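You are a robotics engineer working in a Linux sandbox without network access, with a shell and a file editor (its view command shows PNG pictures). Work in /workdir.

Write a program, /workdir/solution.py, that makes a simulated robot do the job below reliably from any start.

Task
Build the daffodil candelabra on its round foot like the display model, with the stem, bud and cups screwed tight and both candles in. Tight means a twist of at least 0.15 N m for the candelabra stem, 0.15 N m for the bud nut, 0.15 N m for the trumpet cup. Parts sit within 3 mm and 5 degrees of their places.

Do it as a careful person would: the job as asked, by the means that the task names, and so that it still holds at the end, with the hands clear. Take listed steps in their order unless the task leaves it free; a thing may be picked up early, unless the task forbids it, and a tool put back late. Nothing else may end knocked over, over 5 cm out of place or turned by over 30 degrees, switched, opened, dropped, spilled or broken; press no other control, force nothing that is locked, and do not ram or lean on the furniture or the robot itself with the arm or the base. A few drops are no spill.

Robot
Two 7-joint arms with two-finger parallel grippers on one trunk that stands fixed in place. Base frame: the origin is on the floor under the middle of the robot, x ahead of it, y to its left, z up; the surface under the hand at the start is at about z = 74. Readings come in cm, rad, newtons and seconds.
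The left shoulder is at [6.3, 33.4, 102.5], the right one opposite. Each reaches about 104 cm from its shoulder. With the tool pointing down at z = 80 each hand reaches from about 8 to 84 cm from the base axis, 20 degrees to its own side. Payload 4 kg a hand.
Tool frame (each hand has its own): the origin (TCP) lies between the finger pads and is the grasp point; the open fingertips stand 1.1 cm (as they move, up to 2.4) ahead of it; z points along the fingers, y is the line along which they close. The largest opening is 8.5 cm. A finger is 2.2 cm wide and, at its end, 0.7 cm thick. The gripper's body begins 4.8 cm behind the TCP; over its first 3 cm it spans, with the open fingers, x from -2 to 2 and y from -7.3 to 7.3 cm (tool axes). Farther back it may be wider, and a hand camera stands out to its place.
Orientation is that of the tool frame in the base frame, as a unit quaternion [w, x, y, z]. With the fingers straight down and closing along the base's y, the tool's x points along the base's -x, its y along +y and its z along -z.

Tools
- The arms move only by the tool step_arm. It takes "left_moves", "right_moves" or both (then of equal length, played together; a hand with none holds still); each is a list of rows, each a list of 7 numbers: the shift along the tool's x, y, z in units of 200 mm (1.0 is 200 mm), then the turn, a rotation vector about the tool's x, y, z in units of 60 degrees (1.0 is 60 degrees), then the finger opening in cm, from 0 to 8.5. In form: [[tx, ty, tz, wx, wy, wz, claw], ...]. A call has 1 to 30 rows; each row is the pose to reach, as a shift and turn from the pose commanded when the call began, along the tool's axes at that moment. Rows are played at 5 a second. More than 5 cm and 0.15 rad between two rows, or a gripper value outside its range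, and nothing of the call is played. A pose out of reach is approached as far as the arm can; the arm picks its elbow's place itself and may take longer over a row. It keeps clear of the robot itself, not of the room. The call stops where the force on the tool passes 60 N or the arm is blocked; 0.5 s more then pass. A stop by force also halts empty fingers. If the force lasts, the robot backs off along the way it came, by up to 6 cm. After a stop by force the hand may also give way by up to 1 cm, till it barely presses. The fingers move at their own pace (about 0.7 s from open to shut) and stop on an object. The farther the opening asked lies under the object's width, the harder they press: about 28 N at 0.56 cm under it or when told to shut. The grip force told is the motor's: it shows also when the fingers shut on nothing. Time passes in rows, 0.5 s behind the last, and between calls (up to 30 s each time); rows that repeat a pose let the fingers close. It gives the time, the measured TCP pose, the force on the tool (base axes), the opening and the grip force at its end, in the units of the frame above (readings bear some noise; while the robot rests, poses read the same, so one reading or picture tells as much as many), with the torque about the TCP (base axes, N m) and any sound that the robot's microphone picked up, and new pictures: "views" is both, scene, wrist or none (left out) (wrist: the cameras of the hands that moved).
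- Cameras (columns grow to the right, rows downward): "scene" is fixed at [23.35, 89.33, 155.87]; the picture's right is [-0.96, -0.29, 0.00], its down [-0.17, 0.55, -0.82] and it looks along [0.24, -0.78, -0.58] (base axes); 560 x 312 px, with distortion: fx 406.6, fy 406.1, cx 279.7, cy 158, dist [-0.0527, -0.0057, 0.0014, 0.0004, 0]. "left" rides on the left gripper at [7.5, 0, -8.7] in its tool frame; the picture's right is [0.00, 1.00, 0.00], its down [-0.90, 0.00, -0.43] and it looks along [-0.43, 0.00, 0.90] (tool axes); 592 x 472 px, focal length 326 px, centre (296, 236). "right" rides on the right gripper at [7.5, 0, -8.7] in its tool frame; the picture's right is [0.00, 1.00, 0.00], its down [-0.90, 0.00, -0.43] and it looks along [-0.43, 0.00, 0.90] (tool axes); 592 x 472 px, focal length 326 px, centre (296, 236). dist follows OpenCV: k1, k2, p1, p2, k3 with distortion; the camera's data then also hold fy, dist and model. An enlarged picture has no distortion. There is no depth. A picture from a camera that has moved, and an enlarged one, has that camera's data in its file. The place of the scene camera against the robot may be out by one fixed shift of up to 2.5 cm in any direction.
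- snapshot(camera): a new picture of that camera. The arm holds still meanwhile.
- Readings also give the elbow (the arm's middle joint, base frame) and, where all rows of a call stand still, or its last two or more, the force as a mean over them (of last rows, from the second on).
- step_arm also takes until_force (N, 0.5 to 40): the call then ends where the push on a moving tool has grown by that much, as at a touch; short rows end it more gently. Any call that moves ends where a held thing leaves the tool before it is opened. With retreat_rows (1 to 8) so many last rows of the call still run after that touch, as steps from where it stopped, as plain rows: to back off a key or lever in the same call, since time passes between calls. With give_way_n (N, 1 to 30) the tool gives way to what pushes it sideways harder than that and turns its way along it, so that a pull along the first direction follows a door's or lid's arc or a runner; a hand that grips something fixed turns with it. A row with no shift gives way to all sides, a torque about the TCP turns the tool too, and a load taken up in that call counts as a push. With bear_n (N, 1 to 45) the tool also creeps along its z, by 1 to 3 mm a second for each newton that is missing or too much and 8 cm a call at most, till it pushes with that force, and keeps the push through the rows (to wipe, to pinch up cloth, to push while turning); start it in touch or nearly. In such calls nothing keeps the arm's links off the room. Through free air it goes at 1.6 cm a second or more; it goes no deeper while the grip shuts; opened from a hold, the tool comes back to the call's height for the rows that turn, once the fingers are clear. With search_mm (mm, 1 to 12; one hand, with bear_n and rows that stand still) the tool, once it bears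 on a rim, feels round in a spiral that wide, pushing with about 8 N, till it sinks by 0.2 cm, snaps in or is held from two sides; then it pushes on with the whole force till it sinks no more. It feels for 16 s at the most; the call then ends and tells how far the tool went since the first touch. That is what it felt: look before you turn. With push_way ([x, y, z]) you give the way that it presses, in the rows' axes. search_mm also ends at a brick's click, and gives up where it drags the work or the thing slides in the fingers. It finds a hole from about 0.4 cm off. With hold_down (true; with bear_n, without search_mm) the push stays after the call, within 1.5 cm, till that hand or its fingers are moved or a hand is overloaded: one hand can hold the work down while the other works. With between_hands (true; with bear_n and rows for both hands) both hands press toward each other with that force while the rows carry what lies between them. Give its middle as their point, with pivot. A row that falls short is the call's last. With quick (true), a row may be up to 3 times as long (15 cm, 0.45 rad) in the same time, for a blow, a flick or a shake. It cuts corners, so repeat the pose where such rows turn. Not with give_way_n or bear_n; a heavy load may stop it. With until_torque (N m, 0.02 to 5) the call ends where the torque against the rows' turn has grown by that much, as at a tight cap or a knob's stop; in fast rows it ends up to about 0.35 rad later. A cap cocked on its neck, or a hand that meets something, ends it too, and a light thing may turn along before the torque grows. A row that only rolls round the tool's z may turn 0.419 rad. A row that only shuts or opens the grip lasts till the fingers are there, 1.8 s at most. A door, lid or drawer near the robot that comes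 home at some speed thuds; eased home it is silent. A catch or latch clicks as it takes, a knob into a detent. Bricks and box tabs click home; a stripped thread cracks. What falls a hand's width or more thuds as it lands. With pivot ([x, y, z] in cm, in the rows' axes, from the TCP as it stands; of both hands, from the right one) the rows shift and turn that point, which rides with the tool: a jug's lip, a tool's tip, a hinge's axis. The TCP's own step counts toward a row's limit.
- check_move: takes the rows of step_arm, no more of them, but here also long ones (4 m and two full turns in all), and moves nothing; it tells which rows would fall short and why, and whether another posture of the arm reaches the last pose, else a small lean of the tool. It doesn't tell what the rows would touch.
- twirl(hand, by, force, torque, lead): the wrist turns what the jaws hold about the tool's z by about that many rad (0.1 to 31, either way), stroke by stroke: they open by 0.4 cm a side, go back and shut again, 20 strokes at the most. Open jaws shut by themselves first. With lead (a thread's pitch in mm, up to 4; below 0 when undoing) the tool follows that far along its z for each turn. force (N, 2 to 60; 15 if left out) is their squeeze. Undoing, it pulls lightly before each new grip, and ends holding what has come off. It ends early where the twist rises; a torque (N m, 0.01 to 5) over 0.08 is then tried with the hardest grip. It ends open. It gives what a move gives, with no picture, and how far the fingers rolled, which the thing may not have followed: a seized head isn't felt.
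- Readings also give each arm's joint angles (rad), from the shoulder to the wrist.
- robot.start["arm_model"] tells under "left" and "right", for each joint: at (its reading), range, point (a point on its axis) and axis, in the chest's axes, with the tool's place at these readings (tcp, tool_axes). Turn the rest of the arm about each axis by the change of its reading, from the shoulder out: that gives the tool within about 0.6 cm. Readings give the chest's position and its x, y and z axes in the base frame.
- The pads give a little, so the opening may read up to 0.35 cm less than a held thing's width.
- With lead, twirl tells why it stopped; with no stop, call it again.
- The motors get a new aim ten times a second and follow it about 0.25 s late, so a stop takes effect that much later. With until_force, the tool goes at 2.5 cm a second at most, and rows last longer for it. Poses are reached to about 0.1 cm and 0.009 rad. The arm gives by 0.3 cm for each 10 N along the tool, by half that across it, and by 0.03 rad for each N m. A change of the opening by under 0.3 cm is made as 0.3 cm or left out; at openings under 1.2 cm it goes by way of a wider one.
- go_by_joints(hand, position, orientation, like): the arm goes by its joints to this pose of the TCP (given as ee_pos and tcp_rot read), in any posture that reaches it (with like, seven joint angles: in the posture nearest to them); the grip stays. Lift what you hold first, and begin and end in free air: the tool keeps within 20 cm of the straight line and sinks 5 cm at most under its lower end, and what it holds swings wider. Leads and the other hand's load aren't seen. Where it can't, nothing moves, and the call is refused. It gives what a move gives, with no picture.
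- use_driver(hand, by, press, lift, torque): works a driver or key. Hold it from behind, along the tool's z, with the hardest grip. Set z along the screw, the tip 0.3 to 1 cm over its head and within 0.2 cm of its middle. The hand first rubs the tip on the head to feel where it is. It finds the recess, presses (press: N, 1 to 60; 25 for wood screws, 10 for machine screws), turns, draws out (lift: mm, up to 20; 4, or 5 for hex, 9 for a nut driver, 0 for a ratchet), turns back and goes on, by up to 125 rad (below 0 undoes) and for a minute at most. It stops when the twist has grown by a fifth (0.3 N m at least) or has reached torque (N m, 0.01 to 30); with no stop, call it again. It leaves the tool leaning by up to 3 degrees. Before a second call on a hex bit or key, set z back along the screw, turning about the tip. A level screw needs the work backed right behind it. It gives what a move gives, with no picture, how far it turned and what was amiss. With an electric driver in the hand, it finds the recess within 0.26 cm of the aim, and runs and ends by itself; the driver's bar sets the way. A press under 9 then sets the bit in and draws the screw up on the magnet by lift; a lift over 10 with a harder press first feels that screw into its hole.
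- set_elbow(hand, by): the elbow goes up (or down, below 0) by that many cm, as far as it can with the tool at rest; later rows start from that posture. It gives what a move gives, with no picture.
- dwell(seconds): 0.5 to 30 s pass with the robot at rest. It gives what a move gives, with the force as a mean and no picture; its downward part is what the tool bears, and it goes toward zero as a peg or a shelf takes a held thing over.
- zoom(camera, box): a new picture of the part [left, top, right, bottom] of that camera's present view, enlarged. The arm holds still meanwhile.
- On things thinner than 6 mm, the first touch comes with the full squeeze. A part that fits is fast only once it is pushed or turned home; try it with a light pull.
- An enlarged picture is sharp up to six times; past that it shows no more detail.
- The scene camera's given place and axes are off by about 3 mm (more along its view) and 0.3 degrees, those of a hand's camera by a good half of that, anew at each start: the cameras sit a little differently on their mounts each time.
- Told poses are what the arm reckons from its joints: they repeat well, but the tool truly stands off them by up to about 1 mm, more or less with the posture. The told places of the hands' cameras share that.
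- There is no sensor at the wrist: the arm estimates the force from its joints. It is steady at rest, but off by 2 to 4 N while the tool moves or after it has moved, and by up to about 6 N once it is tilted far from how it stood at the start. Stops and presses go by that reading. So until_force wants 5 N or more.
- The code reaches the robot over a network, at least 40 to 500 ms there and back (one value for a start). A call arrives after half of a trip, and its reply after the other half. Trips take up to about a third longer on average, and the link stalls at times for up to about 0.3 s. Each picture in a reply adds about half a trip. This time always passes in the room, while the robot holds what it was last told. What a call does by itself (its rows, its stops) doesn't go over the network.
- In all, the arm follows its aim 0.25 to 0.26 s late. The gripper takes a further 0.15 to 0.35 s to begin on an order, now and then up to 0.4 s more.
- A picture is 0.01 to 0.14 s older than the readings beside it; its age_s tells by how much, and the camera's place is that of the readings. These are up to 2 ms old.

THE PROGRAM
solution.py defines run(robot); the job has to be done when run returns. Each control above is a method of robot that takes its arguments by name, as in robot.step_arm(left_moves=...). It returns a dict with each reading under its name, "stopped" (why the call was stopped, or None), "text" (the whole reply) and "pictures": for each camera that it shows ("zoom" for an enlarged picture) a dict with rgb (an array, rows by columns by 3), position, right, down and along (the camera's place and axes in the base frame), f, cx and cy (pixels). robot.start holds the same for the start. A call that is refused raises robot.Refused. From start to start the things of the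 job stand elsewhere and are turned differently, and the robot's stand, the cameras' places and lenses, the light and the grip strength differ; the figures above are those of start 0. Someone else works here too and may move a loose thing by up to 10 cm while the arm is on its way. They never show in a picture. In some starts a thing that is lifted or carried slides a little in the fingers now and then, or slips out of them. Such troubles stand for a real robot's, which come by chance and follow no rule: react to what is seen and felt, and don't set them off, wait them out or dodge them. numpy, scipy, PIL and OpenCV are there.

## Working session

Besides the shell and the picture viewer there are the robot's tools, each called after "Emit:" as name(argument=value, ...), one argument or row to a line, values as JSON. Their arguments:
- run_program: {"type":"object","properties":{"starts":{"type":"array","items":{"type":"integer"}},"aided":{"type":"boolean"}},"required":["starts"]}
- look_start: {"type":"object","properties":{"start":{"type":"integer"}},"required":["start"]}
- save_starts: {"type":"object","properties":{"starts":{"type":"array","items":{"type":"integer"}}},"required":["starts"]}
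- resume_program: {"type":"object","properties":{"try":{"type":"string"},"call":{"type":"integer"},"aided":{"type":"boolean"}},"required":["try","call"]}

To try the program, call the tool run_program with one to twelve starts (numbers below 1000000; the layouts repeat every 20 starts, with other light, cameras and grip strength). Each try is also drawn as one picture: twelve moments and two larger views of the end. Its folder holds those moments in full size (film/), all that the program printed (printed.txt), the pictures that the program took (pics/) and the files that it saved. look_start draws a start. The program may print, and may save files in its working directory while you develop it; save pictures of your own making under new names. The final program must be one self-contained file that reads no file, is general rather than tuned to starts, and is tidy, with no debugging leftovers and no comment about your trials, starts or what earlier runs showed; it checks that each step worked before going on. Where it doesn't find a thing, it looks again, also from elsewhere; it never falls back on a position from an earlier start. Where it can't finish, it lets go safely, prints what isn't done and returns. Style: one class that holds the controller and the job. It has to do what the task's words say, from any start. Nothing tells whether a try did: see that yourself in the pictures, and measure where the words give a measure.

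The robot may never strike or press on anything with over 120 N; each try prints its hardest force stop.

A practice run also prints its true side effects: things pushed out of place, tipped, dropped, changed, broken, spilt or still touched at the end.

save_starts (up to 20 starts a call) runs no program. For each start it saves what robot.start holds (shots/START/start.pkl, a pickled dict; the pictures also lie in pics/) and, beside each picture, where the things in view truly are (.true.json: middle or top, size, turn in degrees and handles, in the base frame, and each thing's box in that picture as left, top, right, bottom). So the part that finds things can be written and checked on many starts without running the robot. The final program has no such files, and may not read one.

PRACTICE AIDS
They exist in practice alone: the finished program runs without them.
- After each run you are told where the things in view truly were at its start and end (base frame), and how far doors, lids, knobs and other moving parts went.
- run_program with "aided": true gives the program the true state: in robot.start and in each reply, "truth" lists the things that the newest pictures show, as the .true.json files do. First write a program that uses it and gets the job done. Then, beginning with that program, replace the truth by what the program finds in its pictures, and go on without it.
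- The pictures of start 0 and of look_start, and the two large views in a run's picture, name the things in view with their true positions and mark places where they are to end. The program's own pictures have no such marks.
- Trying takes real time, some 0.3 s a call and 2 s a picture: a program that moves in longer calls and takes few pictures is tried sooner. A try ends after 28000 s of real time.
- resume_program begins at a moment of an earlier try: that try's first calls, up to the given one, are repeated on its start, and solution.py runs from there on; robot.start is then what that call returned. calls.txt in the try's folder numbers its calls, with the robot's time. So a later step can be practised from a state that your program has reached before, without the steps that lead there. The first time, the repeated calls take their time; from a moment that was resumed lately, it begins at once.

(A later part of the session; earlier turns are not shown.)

View /workdir/view/m.png

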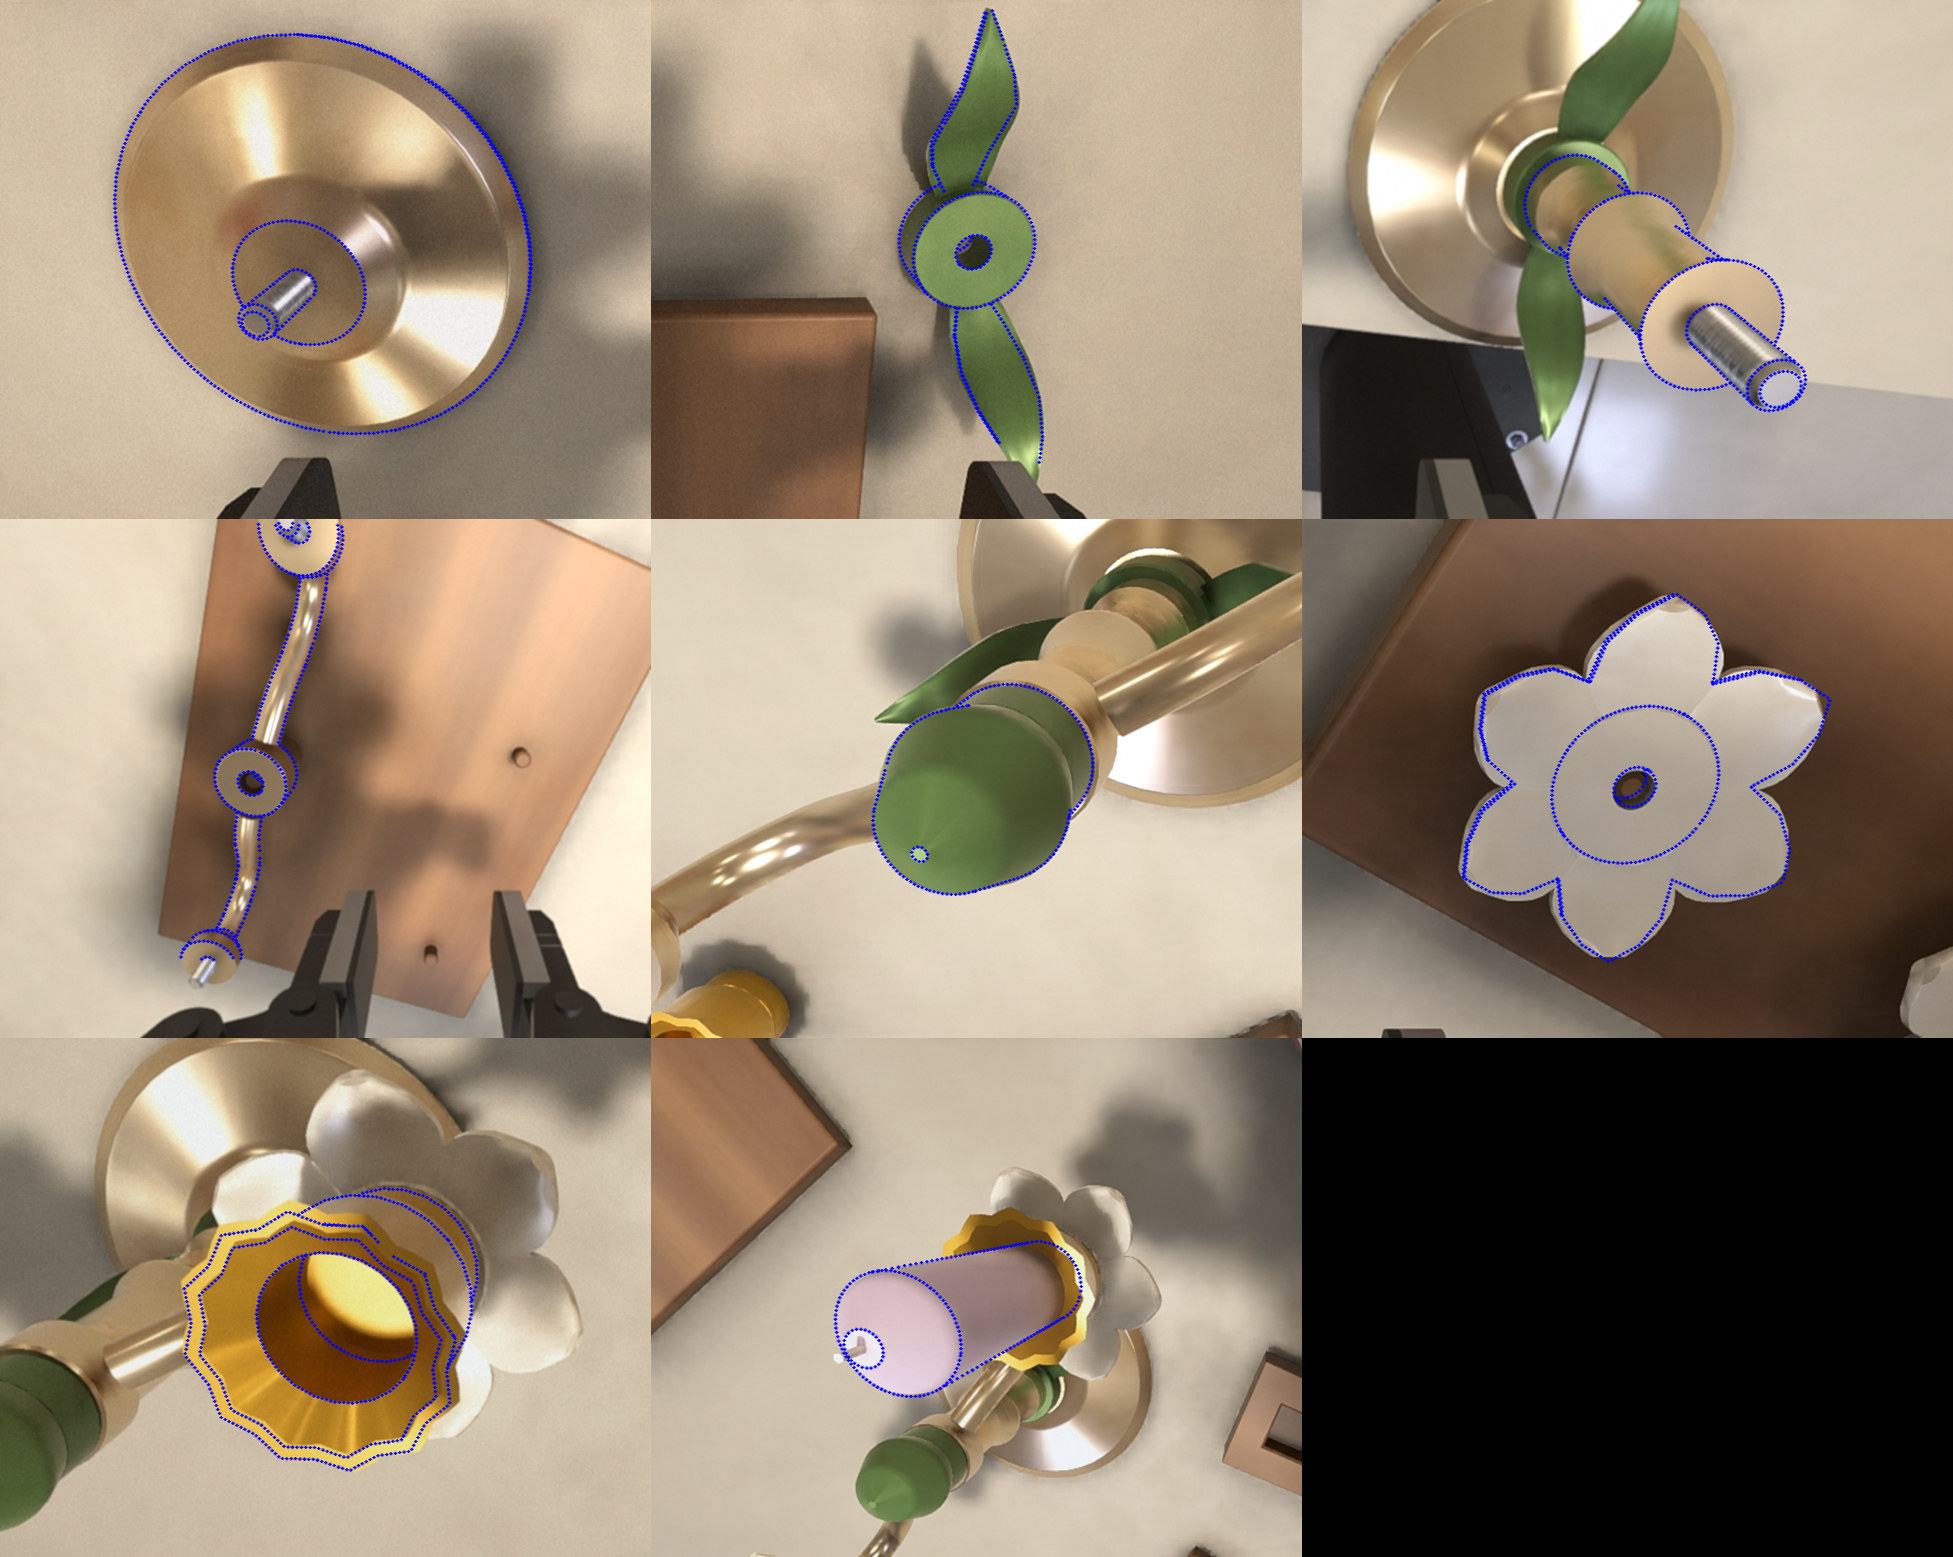

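```bash
cd /workdir; ls -la . src dev runs | head -120; wc -l src/* dev/*.py
```

```text
.:
total 84
drwxr-xr-x  9 agent agent  4096 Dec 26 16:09 .
drwxr-xr-x 22 root  root   4096 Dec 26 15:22 ..
-rw-r--r--  1 agent agent    88 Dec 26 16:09 build_aided.sh
drwxr-xr-x  2 agent agent  4096 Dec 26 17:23 dev
drwxr-xr-x  2 agent agent  4096 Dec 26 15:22 pics
drwxr-xr-x 19 agent agent  4096 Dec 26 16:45 runs
drwxr-xr-x 22 agent agent  4096 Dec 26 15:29 shots
-rw-r--r--  1 agent agent 43992 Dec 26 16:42 solution.py
drwxr-xr-x  2 agent agent  4096 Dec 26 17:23 src
drwxr-xr-x  3 agent agent  4096 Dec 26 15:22 start0
drwxr-xr-x  2 agent agent  4096 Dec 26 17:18 view

dev:
total 68
drwxr-xr-x 2 agent agent  4096 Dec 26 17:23 .
drwxr-xr-x 9 agent agent  4096 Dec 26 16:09 ..
-rw-r--r-- 1 agent agent  4829 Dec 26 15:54 base0.py
-rw-r--r-- 1 agent agent  1177 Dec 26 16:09 dbg1.py
-rw-r--r-- 1 agent agent   788 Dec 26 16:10 dbg2.py
-rw-r--r-- 1 agent agent  1222 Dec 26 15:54 e1.py
-rw-r--r-- 1 agent agent  2842 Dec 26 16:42 fake.py
-rw-r--r-- 1 agent agent 16065 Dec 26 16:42 job_aided.py
-rw-r--r-- 1 agent agent   753 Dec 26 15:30 mont.py
-rw-r--r-- 1 agent agent   831 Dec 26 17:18 pk.py
-rw-r--r-- 1 agent agent  2115 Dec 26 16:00 rect.py
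-rw-r--r-- 1 agent agent   725 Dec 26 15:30 summ.py
-rw-r--r-- 1 agent agent  2464 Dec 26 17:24 vis.py

runs:
total 76
drwxr-xr-x 19 agent agent 4096 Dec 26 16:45 .
drwxr-xr-x  9 agent agent 4096 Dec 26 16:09 ..
drwxr-xr-x  4 agent agent 4096 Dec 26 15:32 002_start3
drwxr-xr-x  4 agent agent 4096 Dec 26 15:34 003_start10
drwxr-xr-x  4 agent agent 4096 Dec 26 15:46 004_start3
drwxr-xr-x  4 agent agent 4096 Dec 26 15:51 005_start3
drwxr-xr-x  4 agent agent 4096 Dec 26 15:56 006_start10
drwxr-xr-x  4 agent agent 4096 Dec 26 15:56 006_start11
drwxr-xr-x  4 agent agent 4096 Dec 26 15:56 006_start12
drwxr-xr-x  4 agent agent 4096 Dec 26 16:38 007_start1
drwxr-xr-x  4 agent agent 4096 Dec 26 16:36 007_start11
drwxr-xr-x  4 agent agent 4096 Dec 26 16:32 007_start2
drwxr-xr-x  4 agent agent 4096 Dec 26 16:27 007_start3
drwxr-xr-x  4 agent agent 4096 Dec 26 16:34 007_start7
drwxr-xr-x  4 agent agent 4096 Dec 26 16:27 007_start9
drwxr-xr-x  4 agent agent 4096 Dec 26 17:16 008_start1
drwxr-xr-x  4 agent agent 4096 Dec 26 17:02 008_start11
drwxr-xr-x  4 agent agent 4096 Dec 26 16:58 008_start2
drwxr-xr-x  4 agent agent 4096 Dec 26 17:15 008_start7

src:
total 52
drwxr-xr-x 2 agent agent  4096 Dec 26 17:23 .
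drwxr-xr-x 9 agent agent  4096 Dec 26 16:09 ..
-rw-r--r-- 1 agent agent  7226 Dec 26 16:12 10_geometry.py
-rw-r--r-- 1 agent agent  5521 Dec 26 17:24 20_parts.py
-rw-r--r-- 1 agent agent  6389 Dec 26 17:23 30_vision.py
-rw-r--r-- 1 agent agent 16467 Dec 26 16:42 50_control.py
  202 src/10_geometry.py
  103 src/20_parts.py
  116 src/30_vision.py
  312 src/50_control.py
   92 dev/base0.py
   22 dev/dbg1.py
   16 dev/dbg2.py
   23 dev/e1.py
   46 dev/fake.py
  218 dev/job_aided.py
   15 dev/mont.py
   14 dev/pk.py
   37 dev/rect.py
   12 dev/summ.py
   43 dev/vis.py
 1271 total
```

```bash
cd /workdir; cat src/10_geometry.py src/20_parts.py
```

```text
"""Build the daffodil candelabra on its foot. Lengths in cm, angles in rad."""
from types import SimpleNamespace

import cv2
import numpy as np
from scipy.spatial.transform import Rotation

TABLE = 74.0
HANDS = ("left", "right")
SIDE = {"left": 1, "right": -1}
OTHER = {"left": "right", "right": "left"}
UP = np.array([0.0, 0.0, 1.0])
FINGERS_DOWN = np.diag([-1.0, 1.0, -1.0])
WIDE_OPEN = 8.5


# ---------------------------------------------------------------- poses

def unit(v):
    return v / np.maximum(np.linalg.norm(v, axis=-1, keepdims=True), 1e-9)


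def wrap(angle, period=2 * np.pi):
    return (angle + period / 2) % period - period / 2


def level(angle):
    return np.array([np.cos(angle), np.sin(angle), 0.0])


def bearing(v):
    return float(np.arctan2(v[1], v[0]))


def turn(rotvec):
    return cv2.Rodrigues(np.array(rotvec, float))[0]


def rotvec_of(axes):
    return Rotation.from_matrix(axes).as_rotvec()


def pose(position=(0, 0, 0), axes=None):
    out = np.eye(4)
    out[:3, 3] = position
    if axes is not None:
        out[:3, :3] = axes
    return out


def upright(position, yaw=0.0):
    return pose(position, turn(yaw * UP))


def inverse(frame):
    return pose(-frame[:3, :3].T @ frame[:3, 3], frame[:3, :3].T)


def place(frame, points):
    return np.asarray(points, float) @ frame[:3, :3].T + frame[:3, 3]


def shifted(frame, shift):
    return pose(frame[:3, 3] + shift, frame[:3, :3])


def swing(a, b):
    """The shortest rotation vector that takes direction a to direction b."""
    axis = np.cross(a, b)
    return unit(axis) * np.arctan2(np.linalg.norm(axis), a @ b)


def between(start, goal, stride):
    """Poses on the straight way to a goal, near enough to each other to be rows."""
    shift, rotvec = goal[:3, 3] - start[:3, 3], rotvec_of(goal[:3, :3] @ start[:3, :3].T)
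    count = int(max(np.linalg.norm(shift) / stride, np.linalg.norm(rotvec) / 0.14)) + 1
    return [pose(start[:3, 3] + share * shift, turn(share * rotvec) @ start[:3, :3])
            for share in np.arange(1, count + 1) / count]


def tilt_of(frame):
    return float(np.arccos(np.clip(frame[2, 2], -1, 1)))


def tool_pose(position, yaw, lean=(0, 0, 0)):
    """Fingers down, turned by yaw, then leaned by a level rotation vector."""
    return pose(position, turn(lean) @ turn(yaw * UP) @ FINGERS_DOWN)


def yaw_and_lean(tool):
    lean = swing(-UP, tool[:3, 2])
    return bearing(turn(-lean) @ -tool[:3, 0]), lean


# ---------------------------------------------------------------- the arms

WRIST_LENGTH = 31.0
ARM_REACH = 72.0


def arm_chain(start, hand):
    model = start["arm_model"][hand]
    chest = pose(start["chest position"], np.array(start["chest axes"]).T)
    return SimpleNamespace(
        side=SIDE[hand], at=np.array(model["at"]), limits=np.array(model["range"]),
        points=place(chest, model["point"]), axes=unit(np.array(model["axis"]) @ chest[:3, :3].T),
        tool=chest @ pose(model["tcp"], np.array(model["tool_axes"]).T))


def forward(chain, joints):
    """The tool's pose and each joint's point and axis."""
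    axes, shift, points, ways = np.eye(3), np.zeros(3), [], []
    for point, axis, angle in zip(chain.points, chain.axes, joints - chain.at):
        points.append(axes @ point + shift)
        ways.append(axes @ axis)
        axes = axes @ turn(axis * angle)
        shift = points[-1] - axes @ point
    return pose(shift, axes) @ chain.tool, np.array(points), np.array(ways)


def to_wrist(chain, tool):
    """From the shoulder to the wrist's middle."""
    return tool[:3, 3] - WRIST_LENGTH * tool[:3, 2] - chain.points[1]


def wrist_roll(chain, tool):
    """Roughly the last joint's angle with the elbow up; clockwise from above is positive."""
    return wrap(bearing(to_wrist(chain, tool)) + np.pi - yaw_and_lean(tool)[0])


def elbow_up_joints(chain, tool):
    """Joint angles that reach a pose with the elbow up and room to spare, or None."""
    wrist = to_wrist(chain, tool)
    if not 30 < np.linalg.norm(wrist) < ARM_REACH:
        return None
    joints = np.array([-chain.side * bearing(wrist), 0.6, 0, 1.3, 0, 1.2,
                       chain.side * wrist_roll(chain, tool)])
    free = [0, 1, 3, 4, 5, 6]
    for _ in range(20):
        now, points, ways = forward(chain, joints)
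        error = np.r_[(tool[:3, 3] - now[:3, 3]) / 30, rotvec_of(tool[:3, :3] @ now[:3, :3].T)]
        if np.linalg.norm(error) < 5e-3:
            joints = wrap(joints)
            inside = np.all((joints > chain.limits[:, 0] + 0.15) & (joints < chain.limits[:, 1] - 0.15))
            return joints if inside and joints[5] > 0.3 else None
        jacobian = np.c_[np.cross(ways, now[:3, 3] - points) / 30, ways].T[:, free]
        step = np.linalg.solve(jacobian.T @ jacobian + 1e-3 * np.eye(6), jacobian.T @ error)
        joints[free] += step * min(1, 0.6 / np.abs(step).max())
    return None


def fingertip(opening):
    """How far the fingertips stand ahead of the TCP."""
    return 2.43 - 5.7 * (1 - np.sqrt(1 - ((opening / 2 - 0.55) / 5.7) ** 2))


def hand_boxes(opening):
    """The hand in the tool frame, as rows of low corner, high corner and rounding."""
    half, tip = opening / 2, fingertip(opening)
    finger = np.array([[-1.1, half, tip - 3.75, 1.1, half + 0.7, tip, 0],
                       [-1.1, half + 0.6, tip - 3.75, 1.1, half + 1.3, tip - 0.6, 0],
                       [-1.5, half, tip - 5.2, 1.5, half + 3.6, tip - 3.75, 0],
                       [-1.9, 0.6 * half, tip - 6.8, 1.9, 5.3 + 0.52 * half, tip - 5.2, 0]])
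    mirrored = finger[:, [0, 4, 2, 3, 1, 5, 6]] * [1, -1, 1, 1, -1, 1, 1]
    spread = 6.4 + 0.12 * opening
    body = [[-2.0, -spread, -9.5, 2.0, spread, -4.7, 0],
            [0, 0, -22, 0, 0, -11.5, 3.9],
            [0, 0, -33, 0, 0, -26, 5.0],
            [3.7, -1.6, -11.8, 9.9, 1.6, -7.9, 0],
            [3.5, -4.7, -16, 8.0, 4.7, -13.4, 0],
            [-5.5, -1.7, -12, -3.5, 1.7, -7.9, 0]]
    return np.vstack([finger, mirrored, body])


def box_corners(boxes):
    picks = [[x, y, z] for x in (0, 3) for y in (1, 4) for z in (2, 5)]
    return boxes[:, picks]


def clearance(tool, boxes, points):
    """The least distance from a hand's boxes to the table and to the points."""
    heights = place(tool, box_corners(boxes))[..., 2] - boxes[:, 6:] - TABLE
    local = place(inverse(tool), points)
    local = local[(np.abs(local[:, :2]).max(1) < 16) & (local[:, 2] < boxes[:, 5].max() + 6)]
    if not len(local):
        return min(heights.min(), 6.0)
    outside = np.maximum(boxes[:, None, :3] - local, local - boxes[:, None, 3:6])
    gaps = np.linalg.norm(np.maximum(outside, 0), axis=2) + np.minimum(outside.max(2), 0) - boxes[:, 6:]
    return min(heights.min(), gaps.min(), 6.0)


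def box_points(low, high, spacing=1.0):
    """Points on the faces of a box."""
    ticks = [np.linspace(a, b, max(2, int((b - a) / spacing) + 2)) for a, b in zip(low, high)]
    grid = np.stack(np.meshgrid(*ticks, indexing="ij"), -1).reshape(-1, 3)
    return grid[np.any((grid == low) | (grid == high), axis=1)]


def hand_points(opening):
    return np.vstack([box_points(box[:3] - 0.85 * box[6], box[3:6] + 0.85 * box[6], 1.6)
                      for box in hand_boxes(opening)])



# ---------------------------------------------------------------- shapes
# A part's frame lies in the middle of its underside, z up along its axis, x along its length.
# A shape is made of skins; a skin is a row of rings of points.

def turned(outline, at=(0, 0, 0), count=36):
    """A skin from an outline of radius and height that runs from below, round the outside, to the top."""
    angles = np.arange(count) * 2 * np.pi / count
    return np.array([np.c_[radius * np.cos(angles), radius * np.sin(angles), np.zeros(count) + height] + at
                     for radius, height in outline])


def swept(path, section):
    """A skin along a path of x, z, half width and half thickness."""
    path = np.array(path, float)
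    along = unit(np.gradient(path[:, :2], axis=0))
    return np.array([[(x - dz * thick * up, wide * aside, z + dx * thick * up) for aside, up in section]
                     for (x, z, wide, thick), (dx, dz) in zip(path, along)])


def block(low, high):
    corners = np.array([[low[0], low[1]], [high[0], low[1]], [high[0], high[1]], [low[0], high[1]]])
    middle = np.tile(corners.mean(0), (4, 1))
    return np.array([np.c_[ring, np.full(4, z)] for ring, z in
                     ((middle, low[2]), (corners, low[2]), (corners, high[2]), (middle, high[2]))])


def both_ends(*skins):
    return [skin * flip for skin in skins for flip in ((1, 1, 1), (-1, -1, 1))]


def stud(radius, base, top):
    return [(radius, base), (radius, top - 0.12), (radius - 0.12, top), (0, top)]


def washer(bore, radius, height):
    return turned([(bore, height / 2), (bore, 0), (radius, 0), (radius, height), (bore, height), (bore, height / 2)])


def mesh_of(skins):
    """The faces of the skins, and their edges, each with the normals of the faces at its sides."""
    faces, normals, edges, sides = [], [], [], []
    for rings in skins:
        beside = np.roll(rings, -1, 1)
        normal = unit(np.cross(beside[1:] - rings[:-1], rings[1:] - beside[:-1]))
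        faces.append(np.stack([rings[:-1], beside[:-1], beside[1:], rings[1:]], 2).reshape(-1, 4, 3))
        normals.append(normal.reshape(-1, 3))
        edges += [np.stack([rings[1:-1], beside[1:-1]], 2), np.stack([rings[:-1], rings[1:]], 2)]
        sides += [np.stack([normal[:-1], normal[1:]], 2), np.stack([np.roll(normal, 1, 1), normal], 2)]
    edges, sides = (np.vstack([item.reshape(-1, 2, 3) for item in items]) for items in (edges, sides))
    return SimpleNamespace(faces=np.vstack(faces), normals=np.vstack(normals), edges=edges, sides=sides,
                           sharp=np.sum(sides[:, 0] * sides[:, 1], 1) < 0.85)


def cloud_of(mesh, spacing=0.5):
    """Points all over a mesh."""
    shares = np.linspace(0, 1, 24)[:, None, None]
    points = (mesh.edges[:, 0] * shares + mesh.edges[:, 1] * (1 - shares)).reshape(-1, 3)
    points = points[np.argsort(-np.linalg.norm(points - points.mean(0), axis=1))]
    return points[np.unique(np.floor(points / spacing), axis=0, return_index=True)[1]]


ROUND = [(np.cos(a), np.sin(a)) for a in np.arange(14) * 2 * np.pi / 14]
FLAT = [(1, -1), (1, 1), (-1, 1), (-1, -1)]
ARM_SPAN = 8.0
ARM_TUBE = [(1.4, 0.75), (2.5, 0.5), (3.3, 0.05), (4.2, -0.65), (5.0, -1.1), (5.9, -1.25), (6.8, -1.0),
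            (7.5, -0.4), (7.9, 0.4)]
LEAF = [(1.5, 0.8, 0.35, 0.05), (2.3, 1.2, 0.65, 0.05), (3.0, 2.0, 0.8, 0.05), (3.6, 3.0, 0.75, 0.05),
        (4.3, 3.7, 0.5, 0.05), (5.0, 3.95, 0.25, 0.05), (5.6, 4.1, 0.04, 0.05)]
SCALLOPS = np.resize([1.0, 0.92], 24)
LOBES = np.resize([3.1, 2.85, 2.5, 1.95, 2.5, 2.85], 36)
LOBE_RISE = np.resize([0.7, 0.65, 0.5, 0.35, 0.5, 0.65], 36)

SKINS = {
    "foot": [turned([(0, 0), (5.55, 0), (5.55, 0.25), (5.0, 0.65), (2.5, 1.55), (1.6, 2.25)]
                    + stud(0.4, 2.25, 4.7), count=48)],
    "collar": [washer(0.44, 1.5, 1.5), *both_ends(swept(LEAF, FLAT))],
    "stem": [turned([(0, 0), (1.15, 0), (1.15, 1.1), (0.95, 1.7), (0.95, 3.6), (1.25, 4.4), (0.95, 5.2), (0.95, 7.8),
                     (1.15, 8.5)] + stud(0.4, 8.5, 10.8))],
    "arm": [washer(0.44, 1.25, 1.5), *both_ends(
        swept([(x, z, 0.45, 0.45) for x, z in ARM_TUBE], ROUND),
        turned([(0, 0.4), (0.45, 0.4), (1.1, 1.4), (1.1, 2.1)] + stud(0.3, 2.1, 3.4), (ARM_SPAN, 0, 0), 24))],
    "bud": [turned([(0, 0), (1.15, 0), (1.15, 1.2), (1.3, 2.0), (0.9, 3.4), (0.1, 4.2), (0, 4.2)])],
    "petals": [washer(0.34, 1.35, 0.45),
               turned([(1.3, 0.1), (LOBES, LOBE_RISE - 0.1), (LOBES, LOBE_RISE), (1.3, 0.3)])],
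    "cup": [turned([(0, 0), (1.25, 0), (1.25, 1.0), (1.5, 1.5), (1.5, 3.1), (1.83 * SCALLOPS, 3.8),
                    (1.63 * SCALLOPS, 3.8), (1.1, 3.1), (1.1, 1.45), (0, 1.45)], count=24)],
    "candle": [turned([(0, 0), (1.05, 0), (1.05, 8.8), (0.3, 10.0), (0, 10.0)])],
}
MESHES = {kind: mesh_of(skins) for kind, skins in SKINS.items()}
CLOUDS = {kind: cloud_of(mesh) for kind, mesh in MESHES.items()}


def pad_skins(opening):
    """The rubber pads and the plates behind them, in the tool frame, with the fingers wide open."""
    arc = np.radians([0, 22, 45, 68, 90])
    side = np.vstack([(1.07, -2.69), np.c_[0.64 + 0.43 * np.cos(arc), 0.59 + 0.43 * np.sin(arc)]])
    rim = np.vstack([side * (-1, 1), side[::-1]])
    middle = np.tile(rim.mean(0), (len(rim), 1))
    return both_ends(*[np.array([np.insert(ring, 1, opening / 2 + y, axis=1) for ring, y in
                                 ((middle, inner), (rim, inner), (rim, outer), (middle, outer))])
                       for inner, outer in ((0, 0.17), (0.17, 0.69))])
```

```bash
cd /workdir; cat src/30_vision.py; cat dev/vis.py; cat dev/pk.py
```

```text
# ---------------------------------------------------------------- matching shapes to pictures

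def view_of(rgb, f, centre, frame, hand_cover=None):
    """A picture with its camera, made ready for matching."""
    lab = cv2.cvtColor(rgb.astype(np.float32) / 255, cv2.COLOR_RGB2Lab) * np.float32([1, 1.4, 1.4])
    lab = cv2.GaussianBlur(lab, (0, 0), 1.0)
    grain = np.median(np.linalg.norm(lab[:, 2:] - lab[:, :-2], axis=2))
    return SimpleNamespace(rgb=rgb, lab=lab, grain=grain + 0.4, f=f, centre=np.array(centre) - 0.5, frame=frame,
                           cover=hand_cover or [])


def project(view, points):
    local = (points - view.frame[:3, 3]) @ view.frame[:3, :3]
    return view.centre + view.f * local[..., :2] / np.maximum(local[..., 2:], 1.0)


def in_picture(view, pixels, margin=3):
    return np.all((pixels > margin) & (pixels < np.array(view.rgb.shape[1::-1]) - 1 - margin), axis=-1)


def hidden(view, points, mesh, frame):
    """Which of the points a mesh hides from the camera."""
    eye = place(inverse(frame), view.frame[:3, 3])
    height = np.sum((eye - mesh.faces.mean(1)) * mesh.normals, 1)
    front = height > 0
    corners, pixels = project(view, place(frame, mesh.faces[front])), project(view, points)
    low, high = corners.min(1), corners.max(1)
    point, face = np.nonzero((pixels[:, None, 0] >= low[:, 0]) & (pixels[:, None, 0] <= high[:, 0])
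                             & (pixels[:, None, 1] >= low[:, 1]) & (pixels[:, None, 1] <= high[:, 1]))
    spokes = corners[face] - pixels[point, None]
    onward = np.roll(spokes, -1, 1)
    inside = np.all(spokes[..., 0] * onward[..., 1] - spokes[..., 1] * onward[..., 0] <= 1e-6, axis=1)
    rays = eye - place(inverse(frame), points[point])
    reach = height[front][face] / np.maximum(np.sum(rays * mesh.normals[front][face], 1), 1e-9)
    before = (1 - reach) * np.linalg.norm(rays, axis=1) > 0.15
    return np.isin(np.arange(len(points)), point[inside & before])


def outline(view, mesh, frame, cover=(), spacing=5.0, near=None):
    """Points on the edges that a shape shows in a picture, and the edges' normals in the picture."""
    eye = place(inverse(frame), view.frame[:3, 3])
    facing = np.einsum("ijk,ik->ij", mesh.sides, eye - mesh.edges.mean(1)) > 0
    edges = place(frame, mesh.edges[(facing[:, 0] != facing[:, 1]) | (mesh.sharp & facing[:, 0])])
    runs = np.diff(project(view, edges), axis=1)[:, 0]
    lengths = np.minimum(np.linalg.norm(runs, axis=1), 1500)
    ends = np.cumsum(lengths)
    marks = np.arange(spacing / 2, ends[-1], spacing)
    edge = np.searchsorted(ends, marks)
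    shares = ((ends[edge] - marks) / lengths[edge])[:, None]
    points = edges[edge, 0] * shares + edges[edge, 1] * (1 - shares)
    normals = unit(runs[edge, ::-1] * (1, -1))
    keep = np.ones(len(points), bool)
    if cover is not None:
        keep = in_picture(view, project(view, points))
    if near is not None:
        keep &= np.linalg.norm(points - place(frame, near[0]), axis=1) < near[1]
    for other, where in [(mesh, frame)] + ([] if cover is None else [*cover, *view.cover]):
        keep[keep] = ~hidden(view, points[keep], other, where)
    return points[keep], normals[keep]


def edges_across(view, pixels, normals, reach):
    """Where and how strongly the picture has edges along each normal."""
    steps = np.arange(-reach - 2, reach + 3, dtype=float)
    along = normals[:, ::-1] * (1, -1)
    strips = 0
    for aside in (-2, 0, 2):
        spots = ((pixels + aside * along)[:, None] + steps[:, None] * normals[:, None]).astype(np.float32)
        strips = strips + cv2.remap(view.lab, spots, None, cv2.INTER_LINEAR, borderMode=cv2.BORDER_REPLICATE) / 3
    slope = np.linalg.norm(strips[:, 2:] - strips[:, :-2], axis=2)
    left, mid, right = slope[:, :-2], slope[:, 1:-1], slope[:, 2:]
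    offsets = steps[2:-2] + np.clip((right - left) / np.maximum(2 * (2 * mid - left - right), 1e-6), -0.5, 0.5)
    strength = mid ** 2 / (mid ** 2 + (2.5 * view.grain) ** 2)
    return offsets, np.where((mid >= left) & (mid > right), strength ** 1.5, 0)


def fit(views, mesh, frame, spread, pivot=(0, 0, 0), cover=(), near=None, reach=0.3, axes=None):
    """Move a shape till its edges lie on those in the pictures. Gives its pose and the share of edges found.

    spread is how far the pose may be out: shifts of the pivot along, and turns about, the axes."""
    axes = np.eye(3) if axes is None else axes
    origin, change, first = place(frame, pivot), np.zeros(6), frame
    firmness = np.diag(1 / np.maximum(spread, 1e-5) ** 2)
    scales = [view.f / np.linalg.norm(origin - view.frame[:3, 3]) for view in views]
    support = 0.0
    for width in (reach, reach / 2, reach / 4, 0.0):
        span = int(max(width * max(scales), 4))
        found = []
        for view, scale in zip(views, scales):
            points, normals = outline(view, mesh, frame, cover, near=near)
            if len(points) < 8:
                continue
            pixels = project(view, points)
            motions = [np.broadcast_to(axis, points.shape) for axis in axes.T]
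            motions += [np.cross(axis, points - place(frame, pivot)) for axis in axes.T]
            slopes = np.stack([np.sum((project(view, points + 1e-3 * motion) - pixels) * normals, 1) * 1e3
                               for motion in motions], 1)
            found.append((slopes, *edges_across(view, pixels, normals, span)))
        if not found:
            return frame, 0.0
        slopes, offsets, strength = (np.vstack(items) for items in zip(*found))
        step = np.zeros(6)
        for blur in np.geomspace(max(span / 2.5, 1.2), max(span / 6, 1.0), 8):
            misses = offsets - (slopes @ step)[:, None]
            votes = strength * np.exp(-0.5 * (misses / blur) ** 2)
            weights = votes / (votes.sum(1, keepdims=True) + 0.25) / (12 * blur ** 2)
            step += np.linalg.solve((slopes.T * weights.sum(1)) @ slopes + firmness,
                                    slopes.T @ np.sum(weights * misses, 1) - firmness @ (change + step))
        change += step
        rotation = turn(axes @ change[3:]) @ first[:3, :3]
        frame = pose(origin + axes @ change[:3] - rotation @ pivot, rotation)
        tolerance = max(1.2, 0.03 * max(scales))
        support = np.mean(np.max(strength * np.exp(-0.5 * (misses / tolerance) ** 2), axis=1))
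    return frame, float(support)
import sys,glob,os,pickle; sys.path.insert(0,'/workdir/dev')
import numpy as np, cv2, pk
np.set_printoptions(precision=3,suppress=True,linewidth=160)
for f in('10_geometry','20_parts','30_vision'): exec(open(f'/workdir/src/{f}.py').read())
CAMERA = pose((7.54, 0.03, -8.74), np.array([[0, -0.9023, -0.4311], [1, 0, 0], [0, -0.4311, 0.9023]]))
def handmesh(w): return mesh_of([block(b[:3]-.05,b[3:6]+.05) for b in hand_boxes(w)[:8]])
def V(p,mount=None):
    d=pk.load(p); v=view_of(d.rgb,d.f,d.centre,d.tool@(CAMERA if mount is None else mount),[(handmesh(d.opening),d.tool)]); v.d=d; return v
def draw(v,items,scale=2,cover=()):
    im=cv2.resize(v.rgb,None,fx=scale,fy=scale,interpolation=cv2.INTER_CUBIC)
    for mesh,frame in items:
        p,n=outline(v,mesh,frame,cover,spacing=4)
        for u in (project(v,p)+.5)*scale-.5: cv2.circle(im,(int(round(u[0]*4)),int(round(u[1]*4))),4,(0,0,255),-1,cv2.LINE_AA,2)
    return im
def show(ims,cols=2,w=None,names=None): pk.montage(ims,names or ['']*len(ims),'/workdir/view/m.png',cols,w or ims[0].shape[1])
NAMES={'candelabra foot':'foot','leaf collar':'collar','candelabra stem':'stem','candelabra arm':'arm','bud nut':'bud','petal ring':'petals','trumpet cup':'cup','lilac candle':'candle'}
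_m={}
def mounts(run):
    if run not in _m:
        fs=sorted(glob.glob(run+'/*finger.pkl')); out={}
        for k in(0,2):
            vs=[V(f) for f in fs[k:k+2]]
            for v in vs: v.cover=[]; v.frame=CAMERA
            F,s=fit(vs,mesh_of(pad_skins(8.53)),pose(),[.3,.3,.3,.003,.003,.003],reach=.5)
            out[vs[0].d.hand]=inverse(F)@CAMERA
        _m[run]=out
    return _m[run]
def VM(p):
    d=pk.load(p); return V(p,mounts(os.path.dirname(p))[d.hand])
HC={'foot':2.35,'collar':2.1,'stem':5.4,'arm':0.85,'bud':2.1,'petals':.4,'cup':1.9,'candle':5}
def pairs(tag,kind,runs='00[78]*'):
    out=[]
    for r in sorted(glob.glob('/workdir/runs/'+runs)):
        fs=sorted(glob.glob(f'{r}/v*_{tag}_{kind}.pkl')); fs=[f for f in fs if pk.load(f).aim is not None]
        for a,b in zip(fs,fs[1:]):
            if int(os.path.basename(b)[1:4])-int(os.path.basename(a)[1:4])==1: out.append((a,b))
    return out
def truthframe(v,kind):
    c=[t for t in v.d.truth if NAMES.get(t['name'])==kind]
    if not c: return None,None
    t=min(c,key=lambda t:np.linalg.norm(np.array(t['centre'])-v.d.aim))
    if t['tilt']>40: return None,t
    return upright(np.array(t['centre'])-HC[kind]*UP,np.radians(t['yaw'])),t
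import pickle,glob,os,cv2,numpy as np
from types import SimpleNamespace
def load(p):
    d=pickle.load(open(p,'rb')); d['rgb']=cv2.imdecode(d['rgb'],1); d['path']=p; return SimpleNamespace(**d)
def montage(ims,names,out,cols=4,w=400):
    t=[]
    for im,n in zip(ims,names):
        im=cv2.resize(im[...,::-1],(w,int(w*im.shape[0]/im.shape[1])),interpolation=cv2.INTER_AREA).copy(); cv2.putText(im,n,(3,14),0,.45,(0,0,255),1); t.append(im)
    while len(t)%cols: t.append(t[0]*0)
    cv2.imwrite(out,np.vstack([np.hstack(t[i:i+cols]) for i in range(0,len(t),cols)]))
if __name__=='__main__':
    import sys
    fs=[f for a in sys.argv[3:] for f in sorted(glob.glob(a))]
    montage([load(f).rgb for f in fs],[f.split('/')[-2][4:]+' '+os.path.basename(f)[1:-4] for f in fs],'/workdir/view/m.png',int(sys.argv[1]),int(sys.argv[2]))
```

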